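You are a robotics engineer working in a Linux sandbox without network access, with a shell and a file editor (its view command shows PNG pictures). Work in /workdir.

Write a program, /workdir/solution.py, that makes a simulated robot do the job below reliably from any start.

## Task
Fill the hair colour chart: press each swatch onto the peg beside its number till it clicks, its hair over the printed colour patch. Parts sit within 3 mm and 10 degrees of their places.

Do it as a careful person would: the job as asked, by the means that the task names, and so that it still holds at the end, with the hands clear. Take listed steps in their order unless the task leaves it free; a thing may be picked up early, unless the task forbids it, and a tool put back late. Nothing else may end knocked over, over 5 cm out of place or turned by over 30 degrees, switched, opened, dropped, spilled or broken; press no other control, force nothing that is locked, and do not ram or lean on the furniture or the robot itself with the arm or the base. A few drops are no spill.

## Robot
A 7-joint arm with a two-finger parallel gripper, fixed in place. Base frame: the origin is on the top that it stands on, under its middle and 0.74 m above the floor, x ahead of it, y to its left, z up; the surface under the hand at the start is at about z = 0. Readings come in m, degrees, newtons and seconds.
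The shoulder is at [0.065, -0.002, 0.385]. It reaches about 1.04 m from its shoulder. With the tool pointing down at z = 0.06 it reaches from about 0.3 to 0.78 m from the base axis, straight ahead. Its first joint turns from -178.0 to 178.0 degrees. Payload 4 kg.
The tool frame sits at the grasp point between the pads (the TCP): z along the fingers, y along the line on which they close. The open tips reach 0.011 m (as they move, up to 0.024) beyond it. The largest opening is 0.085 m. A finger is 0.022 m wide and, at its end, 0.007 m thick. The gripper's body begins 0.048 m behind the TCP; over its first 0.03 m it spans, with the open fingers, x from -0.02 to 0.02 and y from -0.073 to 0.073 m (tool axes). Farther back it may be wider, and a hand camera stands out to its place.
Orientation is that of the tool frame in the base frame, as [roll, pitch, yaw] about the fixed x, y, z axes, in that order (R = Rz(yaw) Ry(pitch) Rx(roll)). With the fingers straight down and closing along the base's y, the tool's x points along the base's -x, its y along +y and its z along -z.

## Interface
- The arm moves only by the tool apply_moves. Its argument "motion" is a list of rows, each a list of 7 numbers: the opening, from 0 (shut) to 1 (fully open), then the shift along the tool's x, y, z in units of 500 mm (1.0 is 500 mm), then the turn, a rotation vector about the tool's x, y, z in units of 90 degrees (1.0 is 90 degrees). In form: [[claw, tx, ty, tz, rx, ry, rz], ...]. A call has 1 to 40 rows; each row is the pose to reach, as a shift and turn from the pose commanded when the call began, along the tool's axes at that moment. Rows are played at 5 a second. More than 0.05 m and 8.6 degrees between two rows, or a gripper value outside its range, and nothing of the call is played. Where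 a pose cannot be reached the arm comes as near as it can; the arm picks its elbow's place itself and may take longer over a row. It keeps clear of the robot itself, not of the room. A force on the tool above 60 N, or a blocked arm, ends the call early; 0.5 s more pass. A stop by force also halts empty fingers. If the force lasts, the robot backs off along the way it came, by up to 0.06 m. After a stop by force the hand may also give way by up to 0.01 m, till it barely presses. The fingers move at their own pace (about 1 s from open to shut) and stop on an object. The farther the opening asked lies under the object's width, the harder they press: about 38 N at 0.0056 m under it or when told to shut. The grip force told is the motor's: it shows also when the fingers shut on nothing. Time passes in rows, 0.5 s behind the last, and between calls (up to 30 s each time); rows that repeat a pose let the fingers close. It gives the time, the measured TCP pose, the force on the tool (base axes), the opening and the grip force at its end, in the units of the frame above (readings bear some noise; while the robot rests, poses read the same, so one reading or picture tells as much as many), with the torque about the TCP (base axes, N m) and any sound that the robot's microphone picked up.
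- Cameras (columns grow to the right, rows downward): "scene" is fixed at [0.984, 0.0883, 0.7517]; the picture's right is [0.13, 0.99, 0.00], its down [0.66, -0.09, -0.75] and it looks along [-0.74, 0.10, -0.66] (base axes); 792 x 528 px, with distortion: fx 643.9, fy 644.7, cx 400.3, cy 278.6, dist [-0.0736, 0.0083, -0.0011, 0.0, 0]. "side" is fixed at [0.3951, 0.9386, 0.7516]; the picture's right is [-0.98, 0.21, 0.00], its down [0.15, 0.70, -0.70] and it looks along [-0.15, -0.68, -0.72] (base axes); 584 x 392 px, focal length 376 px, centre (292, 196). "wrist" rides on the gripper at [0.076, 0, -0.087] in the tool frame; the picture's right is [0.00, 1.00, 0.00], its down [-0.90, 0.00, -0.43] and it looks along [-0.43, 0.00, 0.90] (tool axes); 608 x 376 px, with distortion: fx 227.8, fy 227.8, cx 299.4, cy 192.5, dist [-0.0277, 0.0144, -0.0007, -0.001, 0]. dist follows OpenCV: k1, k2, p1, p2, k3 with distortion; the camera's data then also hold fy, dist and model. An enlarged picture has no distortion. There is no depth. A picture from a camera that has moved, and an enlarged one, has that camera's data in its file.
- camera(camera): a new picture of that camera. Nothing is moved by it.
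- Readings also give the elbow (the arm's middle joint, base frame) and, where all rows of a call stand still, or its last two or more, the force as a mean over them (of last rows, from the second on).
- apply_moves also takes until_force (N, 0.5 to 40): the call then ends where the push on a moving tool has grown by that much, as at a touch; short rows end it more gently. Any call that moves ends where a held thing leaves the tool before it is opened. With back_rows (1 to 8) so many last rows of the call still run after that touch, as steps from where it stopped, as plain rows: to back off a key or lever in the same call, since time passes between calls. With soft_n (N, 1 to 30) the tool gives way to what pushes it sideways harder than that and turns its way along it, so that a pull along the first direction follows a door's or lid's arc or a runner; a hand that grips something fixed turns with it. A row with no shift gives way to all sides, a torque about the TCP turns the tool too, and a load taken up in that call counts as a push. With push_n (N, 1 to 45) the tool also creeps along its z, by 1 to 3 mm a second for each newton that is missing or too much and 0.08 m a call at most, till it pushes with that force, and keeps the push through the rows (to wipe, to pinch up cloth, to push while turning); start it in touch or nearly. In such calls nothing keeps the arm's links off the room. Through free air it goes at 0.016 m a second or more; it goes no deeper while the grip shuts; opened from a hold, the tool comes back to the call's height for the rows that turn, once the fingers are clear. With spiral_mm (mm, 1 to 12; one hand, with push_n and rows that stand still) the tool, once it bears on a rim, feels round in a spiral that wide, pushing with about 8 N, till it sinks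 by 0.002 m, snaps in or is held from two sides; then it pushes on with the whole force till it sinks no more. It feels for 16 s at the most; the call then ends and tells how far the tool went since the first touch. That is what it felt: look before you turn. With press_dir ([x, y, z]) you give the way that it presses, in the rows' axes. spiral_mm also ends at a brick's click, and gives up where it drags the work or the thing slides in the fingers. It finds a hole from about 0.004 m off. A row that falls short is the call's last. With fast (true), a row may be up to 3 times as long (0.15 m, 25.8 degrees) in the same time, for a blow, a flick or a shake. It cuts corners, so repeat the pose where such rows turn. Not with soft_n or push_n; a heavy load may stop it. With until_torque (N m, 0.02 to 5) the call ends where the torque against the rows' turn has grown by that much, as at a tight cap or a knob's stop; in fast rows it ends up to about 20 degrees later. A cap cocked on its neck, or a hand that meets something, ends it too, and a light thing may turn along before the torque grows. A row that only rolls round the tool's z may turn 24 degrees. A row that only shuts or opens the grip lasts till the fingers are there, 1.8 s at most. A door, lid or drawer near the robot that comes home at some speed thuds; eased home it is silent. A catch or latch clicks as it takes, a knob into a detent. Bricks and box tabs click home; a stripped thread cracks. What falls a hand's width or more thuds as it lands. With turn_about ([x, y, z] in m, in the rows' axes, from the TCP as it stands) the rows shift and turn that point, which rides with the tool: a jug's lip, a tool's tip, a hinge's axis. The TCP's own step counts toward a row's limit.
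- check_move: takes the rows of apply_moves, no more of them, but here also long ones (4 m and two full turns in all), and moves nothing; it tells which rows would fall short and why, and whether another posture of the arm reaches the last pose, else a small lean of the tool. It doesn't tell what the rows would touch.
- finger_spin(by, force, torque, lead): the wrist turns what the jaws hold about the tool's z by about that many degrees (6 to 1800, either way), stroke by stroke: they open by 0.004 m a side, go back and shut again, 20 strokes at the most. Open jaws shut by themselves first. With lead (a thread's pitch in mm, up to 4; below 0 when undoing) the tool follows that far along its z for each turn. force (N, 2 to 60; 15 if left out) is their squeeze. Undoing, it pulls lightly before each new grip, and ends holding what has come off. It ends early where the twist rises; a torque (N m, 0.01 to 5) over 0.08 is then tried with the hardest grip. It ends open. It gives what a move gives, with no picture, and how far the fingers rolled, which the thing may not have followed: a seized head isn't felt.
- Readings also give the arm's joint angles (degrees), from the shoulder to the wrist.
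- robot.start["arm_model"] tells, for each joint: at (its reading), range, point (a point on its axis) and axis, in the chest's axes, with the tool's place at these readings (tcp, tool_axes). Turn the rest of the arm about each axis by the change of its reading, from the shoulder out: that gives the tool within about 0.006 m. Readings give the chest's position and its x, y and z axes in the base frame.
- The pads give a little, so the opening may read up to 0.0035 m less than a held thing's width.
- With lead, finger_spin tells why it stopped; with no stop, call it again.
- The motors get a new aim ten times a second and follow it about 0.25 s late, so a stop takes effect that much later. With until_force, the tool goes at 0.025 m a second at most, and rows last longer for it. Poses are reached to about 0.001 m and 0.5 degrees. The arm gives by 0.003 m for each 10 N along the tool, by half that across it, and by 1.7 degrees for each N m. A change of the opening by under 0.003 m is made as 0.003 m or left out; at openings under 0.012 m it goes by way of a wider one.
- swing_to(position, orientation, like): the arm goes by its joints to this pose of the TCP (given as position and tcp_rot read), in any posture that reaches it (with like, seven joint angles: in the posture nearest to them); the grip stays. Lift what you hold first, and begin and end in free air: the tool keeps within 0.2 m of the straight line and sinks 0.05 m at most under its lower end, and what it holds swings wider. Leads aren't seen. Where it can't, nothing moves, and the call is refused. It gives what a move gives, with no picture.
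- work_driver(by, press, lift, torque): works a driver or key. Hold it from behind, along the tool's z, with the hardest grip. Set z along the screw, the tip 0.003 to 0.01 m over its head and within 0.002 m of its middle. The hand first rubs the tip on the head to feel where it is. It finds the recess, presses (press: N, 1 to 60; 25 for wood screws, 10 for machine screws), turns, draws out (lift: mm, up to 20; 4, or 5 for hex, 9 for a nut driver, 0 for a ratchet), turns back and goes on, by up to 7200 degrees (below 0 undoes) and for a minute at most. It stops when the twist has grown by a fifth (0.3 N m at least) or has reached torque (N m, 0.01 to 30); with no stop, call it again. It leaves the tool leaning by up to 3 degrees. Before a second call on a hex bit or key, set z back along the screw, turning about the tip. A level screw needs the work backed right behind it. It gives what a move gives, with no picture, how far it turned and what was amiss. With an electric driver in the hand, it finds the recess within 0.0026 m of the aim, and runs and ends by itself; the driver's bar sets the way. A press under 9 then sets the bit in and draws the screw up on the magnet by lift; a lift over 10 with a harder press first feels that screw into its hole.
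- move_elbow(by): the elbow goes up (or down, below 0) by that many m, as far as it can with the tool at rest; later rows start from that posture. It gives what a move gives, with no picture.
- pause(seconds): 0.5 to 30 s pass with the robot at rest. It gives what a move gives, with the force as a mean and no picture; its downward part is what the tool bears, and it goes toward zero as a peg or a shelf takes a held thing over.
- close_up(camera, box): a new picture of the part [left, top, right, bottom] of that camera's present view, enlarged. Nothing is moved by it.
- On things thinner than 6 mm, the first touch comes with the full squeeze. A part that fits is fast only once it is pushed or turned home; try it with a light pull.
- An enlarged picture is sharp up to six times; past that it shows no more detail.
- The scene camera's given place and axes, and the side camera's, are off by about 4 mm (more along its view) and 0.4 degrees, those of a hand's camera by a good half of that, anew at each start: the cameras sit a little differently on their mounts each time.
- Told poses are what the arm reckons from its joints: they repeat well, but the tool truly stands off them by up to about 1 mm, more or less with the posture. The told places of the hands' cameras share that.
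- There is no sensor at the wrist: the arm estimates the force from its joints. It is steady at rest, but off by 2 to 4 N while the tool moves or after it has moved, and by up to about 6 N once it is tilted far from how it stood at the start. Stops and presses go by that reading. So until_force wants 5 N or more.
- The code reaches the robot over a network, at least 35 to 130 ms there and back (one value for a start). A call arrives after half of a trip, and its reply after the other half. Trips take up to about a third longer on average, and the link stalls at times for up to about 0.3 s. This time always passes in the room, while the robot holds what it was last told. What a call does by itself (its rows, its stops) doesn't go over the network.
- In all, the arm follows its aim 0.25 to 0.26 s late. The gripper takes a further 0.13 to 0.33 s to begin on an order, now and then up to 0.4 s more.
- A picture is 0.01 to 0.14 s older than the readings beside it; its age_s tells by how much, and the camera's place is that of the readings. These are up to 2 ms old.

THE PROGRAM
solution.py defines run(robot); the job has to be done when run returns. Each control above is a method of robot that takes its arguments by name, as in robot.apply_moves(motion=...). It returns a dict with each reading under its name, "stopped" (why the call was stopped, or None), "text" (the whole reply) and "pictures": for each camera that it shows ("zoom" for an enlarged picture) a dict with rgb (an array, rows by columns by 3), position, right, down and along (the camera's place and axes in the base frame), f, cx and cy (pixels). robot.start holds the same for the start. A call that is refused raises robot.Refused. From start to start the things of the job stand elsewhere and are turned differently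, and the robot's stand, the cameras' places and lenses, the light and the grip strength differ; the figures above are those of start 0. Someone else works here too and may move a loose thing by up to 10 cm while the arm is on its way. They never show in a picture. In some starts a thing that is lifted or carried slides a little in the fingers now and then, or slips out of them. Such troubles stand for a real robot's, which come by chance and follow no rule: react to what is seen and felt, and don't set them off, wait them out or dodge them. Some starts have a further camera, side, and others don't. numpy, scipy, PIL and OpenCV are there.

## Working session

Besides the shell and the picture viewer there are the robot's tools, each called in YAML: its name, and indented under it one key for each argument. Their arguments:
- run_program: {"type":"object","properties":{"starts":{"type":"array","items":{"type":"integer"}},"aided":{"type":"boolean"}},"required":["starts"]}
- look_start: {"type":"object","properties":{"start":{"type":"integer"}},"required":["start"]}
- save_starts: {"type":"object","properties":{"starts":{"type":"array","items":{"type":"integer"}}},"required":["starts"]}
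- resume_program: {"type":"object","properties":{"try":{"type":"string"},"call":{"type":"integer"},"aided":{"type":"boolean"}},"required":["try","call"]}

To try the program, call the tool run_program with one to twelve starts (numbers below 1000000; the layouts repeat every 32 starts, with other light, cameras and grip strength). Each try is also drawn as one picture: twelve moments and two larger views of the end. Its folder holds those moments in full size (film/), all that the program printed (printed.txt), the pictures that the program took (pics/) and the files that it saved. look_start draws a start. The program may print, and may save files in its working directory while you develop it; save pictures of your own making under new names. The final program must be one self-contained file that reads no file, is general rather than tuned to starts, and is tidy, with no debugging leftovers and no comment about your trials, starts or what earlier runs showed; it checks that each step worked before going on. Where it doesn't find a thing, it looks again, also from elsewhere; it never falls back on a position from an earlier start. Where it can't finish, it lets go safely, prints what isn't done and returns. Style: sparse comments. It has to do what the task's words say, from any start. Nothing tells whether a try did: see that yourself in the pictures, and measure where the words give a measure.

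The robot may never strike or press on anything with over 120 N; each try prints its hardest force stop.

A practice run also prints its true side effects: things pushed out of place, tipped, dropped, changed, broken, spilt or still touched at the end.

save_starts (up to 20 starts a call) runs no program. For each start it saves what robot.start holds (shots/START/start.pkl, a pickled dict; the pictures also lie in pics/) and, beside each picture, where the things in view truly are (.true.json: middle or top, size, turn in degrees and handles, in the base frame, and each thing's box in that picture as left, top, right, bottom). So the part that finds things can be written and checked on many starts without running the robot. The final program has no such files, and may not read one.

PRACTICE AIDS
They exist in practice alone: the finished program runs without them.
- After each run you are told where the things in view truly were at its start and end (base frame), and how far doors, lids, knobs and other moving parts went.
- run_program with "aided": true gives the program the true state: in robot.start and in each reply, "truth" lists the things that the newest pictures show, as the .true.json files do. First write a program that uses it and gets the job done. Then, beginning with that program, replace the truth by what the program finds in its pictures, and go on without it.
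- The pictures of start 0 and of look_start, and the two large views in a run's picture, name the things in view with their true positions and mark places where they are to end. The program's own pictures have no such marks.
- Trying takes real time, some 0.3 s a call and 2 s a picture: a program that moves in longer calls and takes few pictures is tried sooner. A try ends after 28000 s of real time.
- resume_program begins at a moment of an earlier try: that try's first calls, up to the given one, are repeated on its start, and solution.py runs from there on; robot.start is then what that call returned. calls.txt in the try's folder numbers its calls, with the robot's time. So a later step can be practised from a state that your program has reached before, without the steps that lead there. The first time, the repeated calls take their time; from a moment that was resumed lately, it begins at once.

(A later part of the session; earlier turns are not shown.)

```bash
cd /workdir; cat dev/p1_base.py dev/p2_view.py dev/p3_arm.py
```

```text
"""Fills a hair colour chart: reads the numbers, then clicks each swatch onto its peg.

Chart and swatches share one kind of frame: x runs down the print (the way the hair
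points), y to the print's right and z out of it. Poses are 4 x 4 matrices, in metres.
"""
import itertools
import re
from collections import Counter, defaultdict
from contextlib import suppress
from functools import cached_property

import cv2
import numpy as np
from scipy import ndimage
from scipy.spatial.transform import Rotation

MM = 0.001
UP = np.array([0.0, 0.0, 1.0])

CHART_HALF = np.array([95, 160]) * MM
CHART_THICK = 14 * MM
MAT_THICK = 8 * MM
PEGS = np.array([[-69 + 58 * r, -133 + 60 * c, 0] for r in range(3) for c in range(5)]) * MM
PEG_HEIGHT = 8 * MM
PATCH_AT, PATCH_HALF = np.array([25, 0]) * MM, np.array([13, 9]) * MM
NUMBER_AT = np.array([0.95, 28.55]) * MM

HEAD = np.array([18, 24, 16]) * MM
SOCKET_HALF = np.array([3.08, 5.05]) * MM

JAW_SPAN = 85 * MM
TIP = 23 * MM
FINGER_HALF = 11 * MM
RELEASE = 9 * MM
HOVER = 55 * MM
TOUCH = 7
GIVE = np.array([0.15, 0.15, 0.33]) * MM  # of the arm for each newton, in the tool's axes

# The typeface at its size on a swatch: outlines of x,y points in 0.05 mm, holes after '|'.
FIGURES = {
    '0': '-110,-8 -101,-42 -80,-62 -49,-74 8,-78 52,-73 85,-58 104,-35 109,-1 100,32 77,52 58,60 '
         '31,66 -14,68 -60,61 -88,47 -105,25 | -78,-10 -76,7 -67,17 -50,24 -23,28 46,25 70,15 '
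         '77,-2 75,-18 67,-27 49,-33 29,-37 -25,-37 -51,-34 -69,-27',
    '1': '-109,-11 -74,-65 -43,-65 -74,-13 76,-13 76,-67 108,-67 108,79 76,79 76,29 -109,29',
    '2': '-102,-43 -92,-57 -76,-70 -51,-77 -48,-37 -66,-30 -73,-23 -77,-12 -77,4 -69,20 -44,26 '
         '-20,13 25,-39 53,-66 77,-79 105,-79 105,69 72,69 72,-31 54,-21 7,36 -14,54 -36,64 '
         '-59,64 -77,60 -96,45 -107,19 -109,-14',
    '3': '-112,-12 -106,-37 -96,-57 -77,-72 -54,-79 -51,-40 -72,-31 -80,-14 -79,3 -70,18 -52,24 '
         '-33,20 -21,3 -19,-27 12,-27 12,1 19,18 32,28 57,28 72,16 77,-5 74,-22 62,-36 45,-41 '
         '49,-83 77,-73 95,-56 106,-30 108,2 104,27 96,45 85,57 67,67 40,71 18,63 3,46 -5,20 '
         '-14,42 -25,55 -41,63 -64,64 -87,56 -101,41 -109,18',
    '4': '-109,5 30,-86 61,-86 61,12 106,12 106,51 61,51 61,80 32,80 32,51 -109,51 | -70,12 '
         '32,12 32,-54 24,-48',
    '5': '-109,-65 12,-73 12,-35 -1,-14 -1,6 4,18 14,28 39,34 64,26 76,7 76,-12 72,-27 50,-40 '
         '53,-80 76,-72 95,-56 106,-29 109,5 100,37 85,58 63,70 33,75 3,70 -20,54 -33,29 -36,-1 '
         '-23,-32 -79,-29 -79,62 -109,62',
    '6': '-109,-3 -106,-22 -98,-41 -73,-64 -36,-75 10,-79 55,-72 85,-58 104,-32 109,2 102,32 '
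         '86,55 61,67 29,71 -3,61 -19,48 -28,32 -31,3 -26,-17 -9,-40 -49,-34 -64,-26 -77,-13 '
         '-77,9 -68,20 -55,26 -61,64 -84,54 -99,41 -106,23 | -1,-12 -1,4 4,17 21,28 56,28 71,16 '
         '76,4 76,-9 71,-20 61,-29 40,-36 24,-36 8,-29',
    '7': '-108,70 -108,-76 -75,-76 -75,32 -13,-9 22,-27 65,-41 106,-45 106,-2 66,2 31,11 -15,32 '
         '-76,69',
    '8': '-109,-14 -105,-35 -97,-51 -87,-64 -72,-72 -51,-75 -30,-70 -14,-56 -6,-36 3,-59 16,-72 '
         '34,-79 59,-79 83,-70 100,-50 108,-18 107,18 101,37 92,52 80,62 62,70 32,71 15,63 2,50 '
         '-6,28 -16,48 -30,61 -55,67 -80,61 -98,45 -107,19 | 7,-12 10,14 24,27 41,29 64,27 80,13 '
         '81,-15 74,-28 61,-37 28,-37 14,-27 | -81,-17 -81,7 -71,20 -58,24 -41,24 -28,19 -20,8 '
         '-19,-16 -31,-29 -46,-34 -59,-33 -71,-28',
    '9': '-112,-10 -105,-42 -88,-64 -64,-76 -33,-80 -5,-73 9,-65 25,-45 30,-25 30,-9 25,9 7,31 '
         '46,25 63,16 73,3 75,-10 73,-21 66,-30 52,-38 58,-75 82,-65 96,-51 104,-33 107,-2 97,31 '
         '71,55 32,67 -18,70 -61,63 -90,48 -107,24 | -79,-12 -79,1 -73,14 -54,25 -26,27 -11,20 '
         '-3,10 1,-2 0,-14 -6,-27 -25,-37 -47,-38 -61,-35 -74,-25',
}
FIGURE_PITCH = 8.6 * MM
CHART_TYPE_SCALE = {1: 1.8, 2: 1.41}

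# Each label is set a little differently: extra height and width (%), and shift to the right (mm).
LABEL_SETTING = {
    '1': (0.2, -0.6, -0.17), '4': (0.7, 1.5, 0.09), '7': (1.4, 2.3, 0.02),
    '8': (0.0, -0.2, 0.07), '10': (-1.2, 1.9, -0.10), '26': (0.0, -0.3, 0.01),
    '34': (-0.5, -0.2, 0.02), '39': (0.0, -0.2, 0.01), '45': (0.0, -0.1, -0.01),
    '48': (-0.1, -0.6, 0.02), '52': (-0.6, 0.1, -0.02), '57': (0.0, 0.9, -0.04),
    '63': (0.0, -0.3, 0.01), '71': (0.3, 1.2, -0.06), '75': (0.1, 0.7, -0.04),
}


# ---------------------------------------------------------------- geometry

def pose(at=(0, 0, 0), turn=(0, 0, 0)):
    T = np.eye(4)
    T[:3, :3] = cv2.Rodrigues(np.radians(np.asarray(turn, float)))[0]
    T[:3, 3] = at
    return T


def turn_of(T):
    return Rotation.from_matrix(T[:3, :3]).as_rotvec(degrees=True)


def inverse(T):
    return np.linalg.inv(T)


def carry(T, points):
    return np.asarray(points) @ T[:3, :3].T + T[:3, 3]


def raised(T, by):
    return pose([0, 0, by]) @ T


def turned(T, turn):
    """The pose turned on the spot, about an axis given in the base frame."""
    return pose(T[:3, 3], turn) @ pose(-T[:3, 3]) @ T


def unit(v):
    return v / (np.linalg.norm(v, axis=-1, keepdims=True) + 1e-12)


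def wrap(degrees):
    return (degrees + 180) % 360 - 180


def turn_between(a, b):
    axis = np.cross(a, b)
    return unit(axis) * np.degrees(np.arctan2(np.linalg.norm(axis), np.dot(a, b)))


def angle(a, b):
    return np.degrees(np.arccos(np.clip(np.dot(a, b), -1, 1)))


def gap(A, B):
    """Distance and angle between two poses."""
    return np.linalg.norm(A[:3, 3] - B[:3, 3]), np.linalg.norm(turn_of(inverse(A) @ B))


def alike(A, B, distance, turn):
    return all(np.less(gap(A, B), (distance, turn)))


def flat(xy, z=0.0):
    xy = np.asarray(xy, float)
    return np.concatenate([xy, np.full(xy.shape[:-1] + (1,), z)], -1)


def lattice(*axes):
    return np.stack(np.meshgrid(*axes, indexing='ij'), -1)


def block(low, high, step):
    """Points all over the faces of a box; the arguments are in mm."""
    points = lattice(*(np.linspace(a, b, int(np.ceil((b - a) / step)) + 1)
                       for a, b in zip(low, high)))
    return points[((points == low) | (points == high)).any(-1)] * MM


DOWN = pose(turn=[0, 180, 0])


# ---------------------------------------------------------------- pictures

class View:
    def __init__(self, picture, mount=np.eye(4)):
        axes = np.array([picture[k] for k in ('right', 'down', 'along')]).T
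        self.told = pose(picture['position'], turn_of(axes))
        self.T = self.told @ mount
        self.f = np.array([picture['f'], picture.get('fy', picture['f'])])
        self.centre = np.array([picture['cx'], picture['cy']]) - 0.5
        self.dist = np.array(picture.get('dist', np.zeros(5)), float)
        self.rgb = np.asarray(picture['rgb'], np.float32)
        self.white, self.soft = self.rgb.min(2), cv2.GaussianBlur(self.rgb, (0, 0), 0.8)
        self.size = np.array(self.white.shape[::-1])

    def pixels(self, local):
        depth = np.maximum(local[..., 2], 1e-6)
        x, y = np.clip(local[..., 0] / depth, -2, 2), np.clip(local[..., 1] / depth, -2, 2)
        if self.dist.any():
            k1, k2, p1, p2, k3 = self.dist
            r = np.minimum(x * x + y * y, 3)
            g = 1 + r * (k1 + r * (k2 + r * k3))
            x, y = (x * g + 2 * p1 * x * y + p2 * (r + 2 * x * x),
                    y * g + 2 * p2 * x * y + p1 * (r + 2 * y * y))
        return np.stack([x, y], -1) * self.f + self.centre

    def project(self, points):
        return self.pixels(carry(inverse(self.T), points))

    def rays(self, pixels):
        """Directions in the camera's frame, with a depth of one."""
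        xy = ((np.asarray(pixels, float) - self.centre) / self.f).reshape(-1, 1, 2)
        return flat(cv2.undistortPoints(xy, np.eye(3), self.dist)[:, 0], 1)

    def holds(self, pixels, border=1):
        return ((pixels >= border) & (pixels <= self.size - 1 - border)).all(-1)


def sample(image, pixels):
    grid = pixels.astype(np.float32).reshape(-1, pixels.shape[-2], 2)
    values = cv2.remap(image, grid, None, cv2.INTER_LINEAR)
    return values.reshape(pixels.shape[:-1] + image.shape[2:])


def correlation(a, b):
    return float(unit(np.ravel(a) - np.mean(a)) @ unit(np.ravel(b) - np.mean(b)))


class Print:
    """Dark shapes on a light plane, held as points and outward normals along their outlines."""

    def __init__(self, outlines, spacing, z=0.0):
        self.outlines = outlines
        points, normals = [], []
        for outline in outlines:
            sides = np.roll(outline, -1, 0) - outline
            ends = np.cumsum(np.linalg.norm(sides, axis=1))
            along = np.arange(spacing / 2, ends[-1], spacing)
            k = np.searchsorted(ends, along)
            points.append(outline[k] + sides[k] - unit(sides[k]) * (ends[k] - along)[:, None])
            normals.append(unit(sides[k])[:, ::-1] * [1, -1])
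        self.points, self.normals = flat(np.vstack(points), z), flat(np.vstack(normals))

    def edges(self, view, T, reach):
        """The outline points found in the view, each with its plane of sight (per pixel)."""
        steps = np.linspace(-1, 1, 25) * reach
        at, out = carry(T, self.points), self.normals @ T[:3, :3].T
        pixels = view.pixels(at[:, None] + out[:, None] * steps[:, None])
        light = sample(view.white, pixels)
        slope = ndimage.gaussian_filter1d(light, 1.0, axis=1, order=1, mode='nearest')
        peak = (slope * (1 - 0.5 * (steps / reach) ** 2)).argmax(1)
        near = np.abs(np.arange(len(steps)) - peak[:, None]) <= 6
        rise = (np.maximum(slope, 0) * near).sum(1)
        weight = np.maximum(slope - 0.5 * slope[np.arange(len(peak)), peak][:, None], 0) * near
        shift = weight @ steps / (weight.sum(1) + 1e-9)
        found = (view.holds(pixels).all(1) & (peak > 1) & (peak < len(steps) - 2)
                 & (rise > np.maximum(12, 0.1 * light.max(1))))
        seen = at + out * shift[:, None]
        planes = unit(np.cross(seen, np.cross(T[:3, 2], out)))
        planes *= (np.sign((planes * out).sum(1)) * view.f[0] / at[:, 2])[:, None]
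        return self.points[found], planes[found]


def fit(views, prints, place, spread, reaches):
    """Fits x so that each print, at place(x)[i] in view i's frame, lies on the edges seen.

    spread is how far each number is expected to be off zero. Returns x and, for each view,
    how many outline points lie on an edge.
    """
    spread = np.asarray(spread, float)
    n = len(spread)
    x = np.zeros(n + len(views))
    for reach in reaches:
        edges = [p.edges(v, T, reach) for v, p, T in zip(views, prints, place(x[:n] * spread))]
        owner = np.concatenate([np.full(len(e[0]), i) for i, e in enumerate(edges)])
        per_metre = np.concatenate([np.linalg.norm(e[1], axis=1) for e in edges])
        slack = np.maximum(0.35, 0.15 * reach * per_metre)
        bleed = 0.5 * np.eye(len(views))[owner]

        def misses(y):
            return np.concatenate([(carry(T, points) * planes).sum(1)
                                   for T, (points, planes) in zip(place(y * spread), edges)])

        for widen in (3, 1.5, 1):
            base = misses(x[:n])
            J = np.column_stack([(misses(x[:n] + 1e-4 * e) - base) / 1e-4 for e in np.eye(n)]
                                + [bleed])
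            miss = base + bleed @ x[n:]
            weight = 1 / (1 + (miss / (slack * widen)) ** 2) ** 2
            x -= np.linalg.solve(J.T * weight @ J + np.eye(len(x)), J.T @ (weight * miss) + x)
    hits = np.abs(misses(x[:n]) + bleed @ x[n:]) < np.maximum(0.6, 0.2 * MM * per_metre)
    return x[:n] * spread, np.bincount(owner[hits], minlength=len(views))


def fit_pose(views, prints, T, spread, reaches):
    starts = [inverse(view.T) @ T for view in views]

    def place(x):
        step = pose(x[:3], x[3:])
        return [start @ step for start in starts]

    x, hits = fit(views, prints, place, spread, reaches)
    return T @ pose(x[:3], x[3:]), hits


def rectangle(middle, half):
    return middle + half * np.array([[-1, -1], [1, -1], [1, 1], [-1, 1]])


def typeset(number):
    outlines = []
    for k, figure in enumerate(number):
        for text in FIGURES[figure].split('|'):
            points = np.array([p.split(',') for p in text.split()], float) * 0.05 * MM
            outlines.append(points + [0, (k - (len(number) - 1) / 2) * FIGURE_PITCH])
    return outlines


def render(outlines, half, step):
    """The ink on a grid round the origin, and the grid's points."""
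    count = np.round(np.asarray(half) / step).astype(int)
    canvas = np.zeros(4 * (2 * count + 1), np.uint8)
    corners = [np.round(((o / step + count) * 4 + 1.5)[:, ::-1] * 16).astype(np.int32)
               for o in outlines]
    cv2.fillPoly(canvas, corners, 1, shift=4)
    ink = cv2.resize(canvas.astype(np.float32), None, fx=0.25, fy=0.25, interpolation=cv2.INTER_AREA)
    return ink, flat(lattice(*(np.arange(-n, n + 1) * step for n in count)))


# ---------------------------------------------------------------- the arm

class Setback(Exception):
    pass


FINGER = np.vstack([block((-11, 0, 17), (11, 7, 23), 4), block((-11, 0, -7), (11, 13, 17), 6),
                    block((-14, 5, -18), (14, 19, -7), 8), block((-20, 10, -35), (20, 37, -18), 12)])
PALM = np.vstack([block((-20, -58, -47), (20, 58, -35), 12), block((-20, -66, -62), (20, 66, -47), 12),
                  block((-22, -73, -85), (22, 73, -62), 12), block((-54, -43, -142), (43, 43, -78), 16),
                  block((43, -16, -122), (99, 16, -87), 12), block((-47, -47, -172), (80, 47, -142), 16),
                  block((-45, -45, -300), (45, 45, -172), 23)])


def shortening(opening):
    """How far the fingers draw back as they open."""
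    return 2.3 * (opening - 12 * MM) ** 2


def hand_points(opening):
    finger = FINGER + [0, opening / 2, -shortening(opening)]
    return np.vstack([finger, finger * [1, -1, 1], PALM])


class Arm:
    def __init__(self, robot):
        self.robot = robot
        self.clicked = False
        self.note(robot.start)
        self.aim = self.T
        self.opening = min(JAW_SPAN, self.state['width'])
        self.told_camera = inverse(self.T) @ View(robot.start['pictures']['wrist']).told
        self.mount = np.eye(4)

        model = robot.start['arm_model']
        axes = np.array(robot.start['chest axes'])
        joints = np.array(model['point'] + [model['tcp']]) @ axes + robot.start['chest position']
        self.shoulder = np.array([*joints[0, :2], joints[1, 2]])
        self.hand_length = np.linalg.norm(joints[7] - joints[5])
        elbow = np.array(model['axis'][3]) @ axes
        self.far, self.near = (
            np.linalg.norm(carry(pose(joints[3], elbow * (end - model['at'][3])),
                                 joints[5] - joints[3]) - joints[1])
            for end in model['range'][3])

    def note(self, reply):
        self.state = reply
        self.clicked |= bool(re.search('heard:.*(snap|click)', reply.get('text', '')))
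        turn = Rotation.from_euler('xyz', reply['tcp_rot'], degrees=True)
        self.T = pose(reply['position'], turn.as_rotvec(degrees=True))
        return reply

    @property
    def camera(self):
        return self.told_camera @ self.mount

    def wrist(self, T):
        return T[:3, 3] - self.hand_length * T[:3, 2] - self.shoulder

    def polar(self, T):
        """Wrist radius and bearing, tool height, lean (two numbers) and the last joint's twist."""
        wrist = self.wrist(T)
        bearing = np.degrees(np.arctan2(wrist[1], wrist[0]))
        local = pose(turn=[0, 0, -bearing]) @ T
        lean = turn_between(-UP, local[:3, 2])
        level = pose(turn=-lean) @ local
        twist = np.degrees(np.arctan2(level[1, 0], level[0, 0]))
        return np.array([np.hypot(*wrist[:2]), bearing, T[2, 3], *lean[:2], twist])

    def from_polar(self, q):
        radius, bearing, z, lean_x, lean_y, twist = q
        swing = pose(turn=[0, 0, bearing])
        T = swing @ pose(turn=[lean_x, lean_y, 0]) @ pose(turn=[0, 0, twist + 180]) @ DOWN
        T[:2, 3] = self.shoulder[:2] + radius * swing[:2, 0] + self.hand_length * T[:2, 2]
        T[2, 3] = z
        return T

    def within_reach(self, T):
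        x, y, z = self.wrist(T)
        return (np.linalg.norm([x, y, max(z, 0)]) > self.near + 10 * MM
                and np.linalg.norm([x, y, z]) < self.far - 15 * MM and abs(self.polar(T)[5]) < 165)

    def twist(self):
        joints = self.state['joint angles']
        return joints[6] + joints[4] * np.cos(np.radians(joints[5]))

    def route(self, A, B, stride=45 * MM, turn=8.0):
        """Poses, one for each row, that lead round the base and within the last joint's range."""
        a, b = self.polar(A), self.polar(B)
        if abs(a[5]) > 165:
            a[5] = self.twist() + wrap(a[5] - self.twist())
        probes = [self.from_polar(q) for q in np.linspace(a, b, 7)]
        need = 6 * max(max(np.divide(gap(*pair), (stride, turn))) for pair in zip(probes, probes[1:]))
        return [self.from_polar(q) for q in np.linspace(a, b, int(need) + 2)[1:]]

    def rows(self, path):
        rows, last = [], np.zeros(3)
        for T in path:
            step = inverse(self.aim) @ T
            turn = turn_of(step)
            last = min(turn, turn - 360 * unit(turn), key=lambda t: np.linalg.norm(t - last))
            rows.append([float(v) for v in (self.opening / JAW_SPAN, *step[:3, 3] / 0.5, *last / 90)])
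        return rows

    def can_follow(self, path):
        keep = np.unique(np.linspace(0, len(path) - 1, 40).round().astype(int))
        try:
            reply = self.robot.check_move(motion=self.rows([path[k] for k in keep]))
        except self.robot.Refused:
            return False
        return 'fall short' not in reply['text']

    def play(self, path, **options):
        reply = self.note(self.robot.apply_moves(motion=self.rows(path), **options))
        # Rows count from the commanded pose, which the joints' friction hides in the readings.
        miss = inverse(path[-1]) @ self.T
        arrived = not reply['stopped'] and alike(self.T, path[-1], 2 * MM, 1)
        self.aim = path[-1] @ pose(0.4 * miss[:3, 3], 0.4 * turn_of(miss)) if arrived else self.T
        return reply

    def follow(self, path):
        """False if the arm fell short."""
        for part in np.array_split(path, len(path) // 22 + 1):
            if stopped := self.play(part)['stopped']:
                raise Setback(stopped)
            if not alike(self.T, part[-1], 6 * MM, 3):
                return False
        return True

    def settle(self, T):
        for _ in range(3):
            if not self.follow(self.route(self.aim, T, 6 * MM, 3) + [T]):
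                raise Setback('the arm fell short')
            if np.linalg.norm((self.T - T)[:2, 3]) < 0.7 * MM:
                break

    def line(self, shift, stride):
        count = min(36, int(np.linalg.norm(shift) / stride) + 1)
        return [pose(shift * k / count) @ self.aim for k in range(1, count + 1)]

    def feel(self, shift, stride):
        """Shifts the tool; True if that ended at a touch."""
        return bool(self.play(self.line(shift, stride), until_force=TOUCH)['stopped'])

    def press(self, normal, unloaded, forces):
        """Pushes against the normal, harder at each step, until it clicks."""
        axes = self.T[:3, :3]
        for force in forces:
            excess = np.array(self.state['ft_force']) - unloaded - force * normal
            path = self.line(axes @ (GIVE * (excess @ axes)), 2.5 * MM)
            if self.clicked or self.play(path + path[-1:])['stopped']:
                break

    def grip(self, opening):
        self.opening = opening
        return self.play([self.aim])['width']

    def contortion(self):
        """Zero with the elbow up and the forearm unrolled; from about one on, joints run out."""
        joints = self.state['joint angles']
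        return max(abs(joints[2]) / 40, abs(joints[4]) / 80)

    def swing(self, T):
        """Goes to a high pose by the joints, into the plainest posture."""
        _, bearing, *_, twist = self.polar(T).tolist()
        reply = self.note(self.robot.swing_to(
            position=T[:3, 3].tolist(), like=[bearing, 25, 0, 105, 0, 50, twist],
            orientation=Rotation.from_matrix(T[:3, :3]).as_euler('xyz', degrees=True).tolist()))
        self.aim = self.T
        if reply['stopped']:
            raise Setback(reply['stopped'])

    def vantages(self, target, heading, distance, pitch=0.0, side=0.0):
        """Poses in reach from which the wrist camera sees the target clear of the fingers."""
        outward = unit(flat((target - self.shoulder)[:2]))
        sight = (pose(turn=[0.7 * side, 0, 0]) @ pose(turn=[0, -8, 0]))[:3, 2]
        tweaks = itertools.product(range(-40, 41, 8), (0, -18, 18))
        for lean, swerve in sorted(tweaks, key=lambda t: abs(t[0]) + abs(t[1]) / 2):
            T = (pose(turn=lean * np.cross(UP, outward)) @ pose(turn=[0, 0, heading + swerve])
                 @ DOWN @ pose(turn=[0, -pitch, 0]) @ pose(turn=[0.3 * side, 0, 0]))
            T[:3, 3] = target - T[:3, :3] @ (self.camera[:3, 3] + distance * sight)
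            if self.within_reach(T):
                yield T

    def look(self, target=None, half=None):
        """A wrist picture: the whole one, or one that spans half above and below the target."""
        if target is None:
            picture = self.robot.camera(camera='wrist')['pictures']['wrist']
        else:
            lens = View(self.robot.start['pictures']['wrist'])
            local = carry(inverse(self.T @ self.camera), target)
            span = lens.size * np.clip(2 * half * lens.f[1] / local[2] / lens.size[1], 1 / 6, 1)
            corner = np.clip(lens.pixels(local) - span / 2, 0, lens.size - span)
            box = [int(round(v)) for v in (*corner, *(corner + span))]
            picture = self.robot.close_up(camera='wrist', box=box)['pictures']['zoom']
        view = View(picture, self.mount)
        self.T = view.told @ inverse(self.told_camera)
        return view
```

```bash
cd /workdir; cat dev/p7_job.py
```

```text
# ---------------------------------------------------------------- the job

UPRIGHT = np.eye(4)

# The ways a swatch can lie, each with the trouble of getting it from there to its peg.
RESTS = [(100, UPRIGHT), (200, pose(UP * HEAD[0] / 2, [0, -90, 0])),
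         (230, pose(UP * HEAD[1] / 2, [90, 0, 0])), (230, pose(UP * HEAD[1] / 2, [-90, 0, 0])),
         (330, pose(UP * HEAD[2], [180, 0, 0]))]

# What the jaws can close on: its middle (they close along y), its width and a cost.
HOLDS = {'head': (pose(Swatch.MIDDLE), HEAD[1], 0),
         'faces': (pose(Swatch.MIDDLE, [90, 0, 0]), HEAD[2], 0),
         'hair': (pose([20 * MM, 0, 8 * MM]), 20 * MM, 20),
         'ends': (pose([15.5 * MM, 0, 6 * MM], [0, 0, 90]), 49 * MM, 40)}


class Grasp:
    """A way to hold a swatch; bite is how far the fingertips pass the middle of the part held."""

    def __init__(self, part, pitch, roll, flip, bite, shift):
        middle, self.width, cost = HOLDS[part]
        self.part, self.kind = part, (part, pitch, roll, flip)
        self.seats = part == 'head' and abs(pitch) < 36
        self.opening = self.width + (7 + abs(roll) / 5 if self.seats else 11) * MM
        self.holding = (middle @ pose(turn=[0, pitch, 0]) @ pose(turn=[roll, 0, 0])
                        @ pose([shift * MM, 0, TIP - shortening(self.width) - bite * MM], [0, 0, flip]) @ DOWN)
        self.cost = cost + abs(roll) + 0.6 * (4 - bite) ** 2 + 2 * abs(4 - bite) + 0.25 * shift ** 2

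    @cached_property
    def rest(self):
        """The best way for the swatch to lie when it is set down from this grasp, and its cost."""
        hand = carry(self.holding, hand_points(self.opening))
        lowest = 0 if self.seats else -2.5 * MM
        return next(((cost, rest) for cost, rest in RESTS if carry(rest, hand)[:, 2].min() > lowest
                     and angle((rest @ self.holding)[:3, 2], -UP) < 50), (np.inf, None))


def all_grasps():
    """For each way of turning the hand, its grasps."""
    pitches = (*range(-32, 33, 8), *range(45, 316, 15))
    kinds = itertools.chain(itertools.product(HOLDS, pitches, [0], (0, 180)),
                            itertools.product(['head'], range(-32, 33, 8), (-14, -7, 7, 14), (0, 180)))
    return [[Grasp(*kind, bite, shift) for bite in (4, 2.5, 1, -1, -3) for shift in (0, -4, 4, -8, 8)]
            for kind in kinds]


class Job:
    def __init__(self, robot):
        self.robot, self.arm = robot, Arm(robot)
        self.chart = self.table = self.held = self.grasp = self.holding = None
        self.hints = []
        self.grasps = all_grasps()

    # ---- getting about

    def things(self, without=None):
        swatches = [self.chart.seat(s) if s.seated else s.T for s in self.chart.swatches if s is not without]
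        return [carry(self.chart.T, Chart.SHAPE)] + [carry(T, Swatch.SHAPE) for T in swatches if T is not None]

    def way(self, goal):
        """Up, across at the lowest clear height, and down."""
        arm = self.arm
        body = hand_points(max(arm.opening, arm.state['width']))
        if self.held:
            body = np.vstack([body, carry(inverse(self.holding), Swatch.SHAPE)])
        relief = self.table and self.table.relief(self.things(), 2 * MM)
        for height in (0.077, 0.11, 0.15, 0.19, 0.24):
            up, over = (raised(T, max(0, height - T[2, 3])) for T in (arm.aim, goal))
            if self.table and self.table.clear(relief, body, arm.route(up, over, 10 * MM, 5), 8 * MM, 8 * MM):
                break
        path, last = [], arm.aim
        for T, stride in (up, 20 * MM), (over, 45 * MM), (goal, 20 * MM):
            if not alike(last, T, MM, 1):
                path, last = path + arm.route(last, T, stride) + [T], T
        return path[:-1] + [goal]

    def unwind(self):
        """Lifts the hand well clear and puts the arm into its plainest posture."""
        arm = self.arm
        radius, bearing, *_, twist = arm.polar(arm.aim)
        high, plain = (arm.from_polar([np.clip(radius, 0.36, 0.5), bearing, 0.28, 0, 0, np.clip(twist, -end, end)])
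                       for end in (165, 110))
        arm.follow(self.way(high))
        if arm.T[2, 3] > 0.22:
            with suppress(self.robot.Refused):
                arm.swing(plain)

    def travel(self, goal, then=()):
        """False if the arm can't get to the goal and go on from there."""
        def attempt():
            path = self.way(goal)
            return self.arm.can_follow(path + list(then)) and self.arm.follow(path)

        if attempt():
            return True
        if self.arm.contortion() < 0.5:
            return False
        self.unwind()
        return attempt()

    def face(self, target, heading, distance, **slant):
        poses = (T for more in (0, 0.06, 0.12) for T in self.arm.vantages(target, heading, distance + more, **slant))
        if self.table:
            relief, body = self.table.relief(self.things(), 6 * MM), hand_points(self.arm.opening)
            poses = (T for T in poses if self.table.clear(relief, body, [T], 10 * MM, 20 * MM))
        for T in itertools.islice(poses, 10):
            try:
                if self.travel(T):
                    return True
            except Setback:
                if self.held:
                    raise
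        return False

    def heading(self):
        return np.degrees(np.arctan2(-self.arm.T[1, 0], -self.arm.T[0, 0]))

    # ---- finding things

    def fixed_views(self):
        return [View(self.robot.camera(camera=name)['pictures'][name])
                for name in self.robot.start['pictures'] if name != 'wrist']

    def find_chart(self):
        arm = self.arm
        for bearing in (20, -30, 70, -80, 120):
            fixed = self.fixed_views()
            score, guess = max(map(spot_chart, fixed + [arm.look()]), key=lambda found: found[0])
            try:
                if score > 0.45:
                    return self.learn_chart(guess, fixed)
            except Setback as setback:
                print(f'Looking for the chart again: {setback}')
            self.travel(arm.from_polar([0.38, bearing, 0.3, 0, 0, 0]))
        raise Setback('the chart was not found')

    def learn_chart(self, guess, fixed):
        """Looks at the chart from four sides, which also shows how the wrist camera sits."""
        arm = self.arm
        twist = arm.polar(guess @ DOWN)[5]
        sides = sorted(((0, 0, -0.04), (-90, 22, 0.05), (180, -20, 0.04), (90, 15, -0.05)),
                       key=lambda side: wrap(twist + side[0]), reverse=bool(arm.twist() > 0))
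        close, wide = [], []
        for heading, pitch, along in sides:
            target = carry(guess, [0, along, 0])
            if self.face(target, turn_of(guess)[2] + heading, 0.26, pitch=pitch):
                close.append(arm.look(target, 0.125))
                wide.append(arm.look())
        if len(close) < 3:
            raise Setback('it is out of reach')
        mount, T, hits = calibrate(close, max(map(spot_chart, close), key=lambda f: f[0])[1])
        if hits.min() < 100:
            raise Setback('its pictures do not agree')
        for view in close + wide:
            view.T = view.told @ mount
        self.chart, arm.mount = Chart(T, close), mount
        self.table = Table(pose(T[:3, 3], UP * turn_of(T)))
        for view in fixed + wide:
            self.hints += self.table.carve(view, self.things())
        for view in wide:
            self.table.trace_mat(view)

    def observe(self, target, half, upset=None):
        """Notes the swatches round the target by their labels, and an upset one by its socket."""
        chart, view = self.chart, self.arm.look(target, half)
        printed = [s.peg + flat(NUMBER_AT) for s in chart.legible(view, chart.T)]
        pegs = [s.peg + UP * PEG_HEIGHT / 2 for s in chart.swatches]
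        sightings = []
        for wanted, lookalikes in ((chart.labels, printed),
                                   ({upset: Swatch.SOCKET}, pegs))[:2 if upset else 1]:
            pixels = view.project(carry(chart.T, np.reshape(lookalikes, (-1, 3))))
            sightings += [s for s in read_faces(view, wanted, target[2], (0.008, 0.055))
                          if not any(map(s.covers, pixels))]
        return [s.swatch for s in distinct(sightings) if not s.swatch.seated and self.note(s)]

    def note(self, sighting):
        swatch, grain = sighting.swatch, sighting.grain
        known = swatch.T is not None and np.linalg.norm(sighting.at - swatch.last_seen) < 28 * MM
        if not known and swatch.T is not None and sighting.likeness < 0.95:
            return False
        if not known or grain < max(1.3 * swatch.grain, 0.4 * MM):
            T = sighting.likeliest(swatch.facings if known else None)
            # A distant face's depth is vague: slide it along the line of sight until it rests.
            play = 10 * MM if sighting.face is Swatch.SOCKET else max(0, 20 * grain - 3 * MM)
            afloat = self.table.clearance(self.table.relief(self.things(swatch), 0), carry(T, Swatch.SHAPE))
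            if not known and sighting.face is Swatch.SOCKET and abs(afloat) > 2 * play:
                return False
            T = pose(sighting.sight * np.clip(afloat, -play, play)) @ T
            swatch.put(T, grain, [option[:3, 2] for _, option in sighting.options])
        return True

    def scan(self, target, half):
        self.observe(target, half)
        view = self.arm.look()
        self.hints += self.table.carve(view, self.things())
        self.table.trace_mat(view)

    def survey(self):
        site, arm = self.table.site, self.arm
        twist = arm.polar(site @ DOWN)[5]
        for end in sorted((1, -1), key=lambda e: abs(wrap(twist - 90 * e) - arm.twist())):
            for along, heading in (0.26, -90 * end), (0.41, -90 * end), (0.36, 180):
                target = carry(site, [0.01, along * end, 0])
                if self.face(target, turn_of(site)[2] + heading, 0.29):
                    self.scan(target, 0.115)

    def unexplained(self):
        """Places where something small was seen that is no known swatch, the likeliest first."""
        known = [carry(s.T, [15 * MM, 0, 0]) for s in self.chart.swatches if s.T is not None]
        left = [h for h in self.hints if all(np.linalg.norm((h - k)[:2]) > 0.03 for k in known)
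                and np.linalg.norm(h - self.table.site[:3, 3]) < 0.58]
        places = []
        while left:
            near = np.linalg.norm(np.array(left) - np.array(left)[:, None], axis=2) < 0.03
            group = near[near.sum(1).argmax()]
            places.append(np.array(left)[group].mean(0))
            left = list(np.array(left)[~group])
        return places[:3]

    def search_steps(self, swatch):
        """Ever wider ways of looking for a swatch; yields after each."""
        if swatch.last_seen is not None:
            for turn, distance, half in (0, 0.2, 0.07), (90, 0.29, 0.13):
                if self.face(swatch.last_seen, self.heading() + turn, distance):
                    yield self.observe(swatch.last_seen, half, swatch)
            self.hints = []
            self.check_chart()
            yield self.observe(self.chart.T[:3, 3], 0.115, swatch)
            yield self.survey()
        on_chart = [carry(self.chart.T, [0, y, 0]) for y in (-0.1, 0, 0.1)]
        for places in self.unexplained(), on_chart + [swatch.last_seen] * (swatch.last_seen is not None):
            for place in places:
                if self.face(place, self.heading(), 0.2):
                    yield self.observe(place, 0.07, swatch)
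            for place in places:
                yield self.look_round(place, swatch)

    def look_round(self, place, swatch):
        """Looks at a place from all sides, until the swatch has shown twice."""
        shown = 0
        for side, twist in itertools.product((58, -58), range(-150, 151, 60)):
            heading = np.sign(side) * twist - self.arm.polar(pose(place) @ DOWN)[5]
            if shown < 2 and self.face(place, heading, 0.32, side=side):
                shown += swatch in self.observe(place, 0.06, swatch)

    def search(self, swatch):
        if not any(swatch.T is not None for _ in self.search_steps(swatch)):
            swatch.last_seen = self.chart.T[:3, 3]
            raise Setback('it was not found')

    def check_chart(self):
        """Looks at the whole chart from above, and finds it again if it was moved."""
        chart, arm = self.chart, self.arm
        for turn in (180, 90, -90):
            if self.face(chart.T[:3, 3], turn_of(chart.T)[2] + turn, 0.3):
                view = arm.look(chart.T[:3, 3], 0.16)
                if chart.track(view) or chart.find_again(view):
                    return
        raise Setback('the chart is out of sight')

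    # ---- taking a swatch

    def plan_grasps(self, swatch):
        """Yields the grasps that reach the swatch freely, the best first."""
        arm, table = self.arm, self.table
        wide, narrow = (table.relief(self.things(swatch), margin * MM) for margin in (6, 2))
        margins = [(0, wide, 2.5, 20), (20, narrow, 1.2, 8), (70, narrow, 1.2, 1)]
        options = []
        for family in self.grasps:
            T = swatch.T @ family[0].holding
            lean = angle(T[:3, 2], -UP)
            if lean > 60 or not arm.within_reach(T) or not arm.within_reach(T @ pose(-UP * HOVER)):
                continue
            direct = family[0].seats and self.can_seat(swatch, family[0].holding)
            last = self.chart.seat(swatch) @ family[0].holding if direct else T
            slant = 90 - abs(90 - self.slant(family[0].holding))
            cost = (0.4 * lean + max(0, slant - 55) + 30 * swatch.tries[family[0].kind]
                    + 0.3 * direct * angle(last[:3, 2], -UP)
                    + 0.03 * np.abs(np.diff([arm.twist(), arm.polar(T)[5], arm.polar(last)[5]])).sum())
            for grasp in family:
                detour = 0 if direct and grasp.rest[1] is UPRIGHT else grasp.rest[0]
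                options += [(cost + grasp.cost + detour + extra, grasp, *margin) for extra, *margin in margins]
        offered = set()
        for cost, grasp, relief, above, beside in sorted(options, key=lambda option: option[0]):
            if cost < np.inf and grasp.kind not in offered:
                way = [swatch.T @ grasp.holding @ pose(-UP * back) for back in np.linspace(0, HOVER, 6)]
                way += [raised(way[-1], by) for by in (0.02, 0.05, 0.08)]
                if table.clear(relief, hand_points(grasp.opening), way, above * MM, beside * MM):
                    offered.add(grasp.kind)
                    yield grasp

    def slant(self, holding):
        """The angle at which the wrist camera sees the label of a swatch that is held like this."""
        return angle(unit((holding @ self.arm.camera)[:3, 3] - UP * HEAD), UP)

    def can_seat(self, swatch, holding):
        return (angle(holding[:3, 2], -UP) < 40 and self.slant(holding) < 66
                and self.arm.within_reach(self.chart.seat(swatch) @ holding))

    def confirm(self, swatch, halves=(0.055, 0.022)):
        """Measures the swatch again from where the hand is, if label or socket face the camera."""
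        slant = angle(swatch.T[:3, 2], unit((self.arm.T @ self.arm.camera)[:3, 3] - swatch.last_seen))
        upset = swatch if slant > 90 else None
        if abs(slant - 90) > 35 and not all(swatch in self.observe(swatch.last_seen, half, upset) for half in halves):
            swatch.T = None
            raise Setback('it is no longer where it was')

    def pick(self, swatch):
        arm = self.arm
        if arm.contortion() > 1:
            self.unwind()
        for looks in range(4):
            for grasp in itertools.islice(self.plan_grasps(swatch), 25):
                goal, near, hover = (swatch.T @ grasp.holding @ pose(-UP * back)
                                     for back in (0, 20 * MM, HOVER))
                ready, arm.opening = looks and arm.state['width'] > grasp.opening - 2 * MM, grasp.opening
                if ready and alike(arm.T, hover, 20 * MM, 18):
                    path = arm.route(arm.aim, near, 5 * MM, 3) + arm.route(near, goal, 3.5 * MM)
                    if arm.can_follow(path):
                        return self.take(swatch, grasp, path, hover)
                elif self.travel(hover, [goal]):
                    break
            else:
                break
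            self.confirm(swatch)
        heading = self.heading()
        for turn, side in (0, 0), (60, 40), (120, -40), (180, 40), (240, -40):
            if self.face(swatch.last_seen, heading + turn, 0.25, side=side):
                self.scan(swatch.last_seen, 0.05)
        raise Setback('the hand has no room round it')

    def take(self, swatch, grasp, path, hover):
        arm = self.arm
        swatch.tries[grasp.kind] += 1
        arm.play(path, until_force=TOUCH + 1)
        arrived = alike(arm.T, path[-1], 3 * MM, 3)
        if arrived and grasp.part == 'ends' and abs(swatch.T[2, 2]) > 0.7:
            arm.feel(-UP * 7 * MM, 1.4 * MM)  # the hair's tip lies on the ground
        if arrived and abs(arm.grip(0) - grasp.width) < 4 * MM:
            self.held, self.grasp, self.holding = swatch, grasp, inverse(swatch.T) @ arm.T
        else:
            arm.grip(grasp.opening)
        swatch.T = None
        if not self.held or angle(hover[:3, 2], -UP) > 10:
            lifted = raised(arm.aim, 4 * MM)
            arm.follow([lifted] + arm.route(lifted, hover, 15 * MM))
        if not self.held:
            raise Setback('the jaws missed it' if arrived else 'the hand touched something')

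    def let_go(self, swatch):
        arm = self.arm
        swatch.put(arm.T @ inverse(self.holding))
        self.held = None
        arm.grip(arm.state['width'] + RELEASE)
        arm.play(arm.line(UP * 30 * MM, 12 * MM))

    def set_down(self, swatch):
        """Lays the swatch on open ground, as near to upright as this grasp allows."""
        arm, table = self.arm, self.table
        relief, body = table.relief(self.things(), 6 * MM), hand_points(self.grasp.opening)
        spots = table.free_spots(relief)
        radii = np.linalg.norm((spots - arm.shoulder)[:, :2], axis=1)
        costs = (np.linalg.norm(spots - arm.T[:3, 3], axis=1) + 3 * np.abs(radii - 0.45)
                 - 6 * np.minimum(table.room(spots + UP * 0.1), 0.16))
        for spot in spots[np.argsort(costs)[:30]]:
            poses = [pose(spot, UP * (turn_of(self.chart.T) + turn)) @ self.grasp.rest[1]
                     for turn in (0, 45, -45, 90, -90, 135, -135, 180)]
            # The next grasp leans the way the label faces, and the arm leans best sideways.
            for T in sorted(poses, key=lambda T: round(abs(T[:2, 2] @ (spot - arm.shoulder)[:2]), 2)):
                goal = T @ self.holding
                if (arm.within_reach(goal) and table.clear(relief, body, [goal], -6 * MM, 20 * MM)
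                        and self.travel(raised(goal, 14 * MM), [goal])):
                    arm.feel(-UP * 20 * MM, 2 * MM)
                    self.let_go(swatch)
                    return swatch.put(T)
        raise Setback('there is no free place to lay it down')

    # ---- seating a swatch

    def measure_hold(self, swatch):
        """Updates how the swatch sits in the jaws, from a picture of its label."""
        arm = self.arm
        label = arm.T @ inverse(self.holding) @ Swatch.ON_HEAD
        view, z = arm.look(label[:3, 3], 18 * MM), label[2, 3]
        for sighting in distinct(read_faces(view, self.chart.labels, z, (z - 12 * MM, z + 12 * MM))):
            T = sighting.likeliest([label[:3, 2]]) @ Swatch.ON_HEAD
            if sighting.swatch is swatch and gap(T, label)[0] < 15 * MM:
                jaws = arm.T[:3, 1] * np.sign(arm.T[:3, 1] @ T[:3, 1])
                if angle(T[:3, 1], jaws) < 5:
                    T, _ = fit_pose([view], [swatch.label], turned(T, turn_between(T[:3, 1], jaws)),
                                    [3 * MM] * 3 + [0.03, 3, 1], [MM, 0.7 * MM])
                self.holding = Swatch.ON_HEAD @ inverse(T) @ arm.T
                return
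        raise Setback('its label does not show in the hand')

    def on_peg(self, swatch, T):
        offset = inverse(self.chart.seat(swatch)) @ T
        return (np.hypot(*offset[:2, 3]) < 3 * MM and offset[2, 3] < 4.5 * MM
                and np.linalg.norm(turn_of(offset)) < 10)

    def hover_over_peg(self, swatch):
        """Brings the swatch over its peg and measures both; False if this grasp can't seat it."""
        chart, checked = self.chart, False
        for _ in range(4):
            goal = chart.seat(swatch) @ self.holding
            if not (self.grasp.seats and self.can_seat(swatch, self.holding)
                    and self.travel(raised(goal, 28 * MM), [goal])):
                return False
            if chart.track(self.arm.look(carry(chart.T, swatch.peg * [1, 0.7, 1]), 0.085)) or checked:
                self.measure_hold(swatch)
                if alike(goal, chart.seat(swatch) @ self.holding, 6 * MM, 6):
                    return True
            else:
                self.check_chart()
                checked = True
        raise Setback('it could not be lined up with its peg')

    def insert(self, swatch):
        arm = self.arm
        for nudge in np.array([[0, 0], [0, 0], [1, 0], [-1, 0], [0, 1], [0, -1]]) * 1.1 * MM:
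            if not self.hover_over_peg(swatch):
                return self.set_down(swatch)
            seat = self.chart.seat(swatch)
            arm.settle(seat @ pose(flat(nudge, PEG_HEIGHT + 3 * MM)) @ self.holding)
            arm.clicked = False
            arm.feel(-seat[:3, 2] * (PEG_HEIGHT + 6 * MM), 1.4 * MM)
            if arm.clicked or self.on_peg(swatch, arm.T @ inverse(self.holding)):
                self.let_go(swatch)
                swatch.seated = arm.clicked
                if not swatch.seated:
                    self.confirm(swatch, [0.022])
                return
            arm.play(arm.line(seat[:3, 2] * 15 * MM, 5 * MM))
        raise Setback('it does not go onto its peg')

    def press_home(self, swatch):
        """Presses a swatch that sits on its peg with the shut fingertips."""
        arm, seat = self.arm, self.chart.seat(swatch)
        poses = [seat @ Swatch.ON_HEAD @ pose(turn=[0, pitch, 0])
                 @ pose([-np.sign(pitch) * FINGER_HALF, 0, TIP + MM], [0, 0, flip]) @ DOWN
                 for pitch in range(-32, 33, 8) for flip in (0, 180)]
        poses.sort(key=lambda T: 3 * angle(T[:3, 2], -UP) + gap(T, arm.T)[1])
        arm.opening = 0
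        if not any(self.travel(raised(T, 7 * MM), [T]) for T in poses if arm.within_reach(T)):
            raise Setback('it cannot be pressed from above')
        if arm.state['width'] > 3 * MM:
            arm.grip(0)
        arm.clicked, unloaded = False, np.array(arm.state['ft_force'])
        if arm.feel(-seat[:3, 2] * 14 * MM, 2 * MM):
            arm.press(seat[:3, 2], unloaded, [38, 48, 53])
        arm.play(arm.line(seat[:3, 2] * 40 * MM, 14 * MM))
        swatch.seated = arm.clicked
        if not swatch.seated:
            swatch.T = None
            raise Setback('it did not click')

    # ---- the whole

    def fit_swatch(self, swatch):
        for _ in range(6):
            if swatch.T is None:
                self.search(swatch)
            if self.on_peg(swatch, swatch.T):
                self.press_home(swatch)
            else:
                self.pick(swatch)
                self.insert(swatch)
            if swatch.seated:
                return
        raise Setback('no grasp suits its peg')

    def recover(self):
        """Gets the hand empty and clear after a setback."""
        arm, swatch = self.arm, self.held
        if swatch and arm.grip(0) > 8 * MM:
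            try:
                self.set_down(swatch)
            except Setback:
                if self.held and arm.grip(0) > 8 * MM:
                    arm.feel(-UP * (arm.T[2, 3] - TIP), 3 * MM)
                    self.let_go(swatch)
        if self.held:
            self.held, swatch.last_seen = None, flat(arm.T[:2, 3], self.chart.T[2, 3])
        arm.opening = max(HEAD[1] + RELEASE, arm.opening)

    def inspect(self):
        """Looks over the chart; a swatch that isn't seen on its peg is no longer counted as done."""
        chart = self.chart
        unseen = [s for s in chart.swatches if s.seated]
        self.check_chart()
        for turn, along in itertools.product((180, -90), (-0.07, 0.05)):
            target = carry(chart.T, [0, along, HEAD[2]])
            if unseen and self.face(target, turn_of(chart.T)[2] + turn, 0.22):
                view = self.arm.look(target, 0.085)
                chart.track(view)
                for swatch in list(unseen):
                    label = chart.seat(swatch) @ Swatch.ON_HEAD
                    T, _ = fit_pose([view], [swatch], label, [2 * MM, 2 * MM, 0.1 * MM, 0.1, 0.1, 5],
                                    np.array([1.4, 1.1]) * MM)
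                    if swatch.likeness(view, T) > 0.88 and alike(T, label, 2 * MM, 7):
                        unseen.remove(swatch)
        for swatch in unseen:
            swatch.put(chart.seat(swatch))
            swatch.seated, swatch.T = False, None

    def fill(self):
        self.find_chart()
        self.survey()
        setbacks = {swatch: 0 for swatch in self.chart.swatches}
        for _ in range(3):
            while due := [s for s, count in setbacks.items() if not s.seated and count < 6]:
                swatch = min(due, key=lambda s: (setbacks[s] // 2, s.T is not None))
                try:
                    self.fit_swatch(swatch)
                except Setback as setback:
                    print(f'Swatch {swatch.number}: {setback}')
                    setbacks[swatch] += 1
                    self.recover()
            self.inspect()
            if all(s.seated or count >= 6 for s, count in setbacks.items()):
                break


def run(robot):
    job = Job(robot)
    try:
        job.fill()
    except (Setback, robot.Refused) as setback:
        print(f'Stopped: {setback}')
    left = [s.number for s in job.chart.swatches if not s.seated] if job.chart else ['all']
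    print(f'Not done: swatches {", ".join(left)}' if left else 'All swatches are on their pegs.')
```

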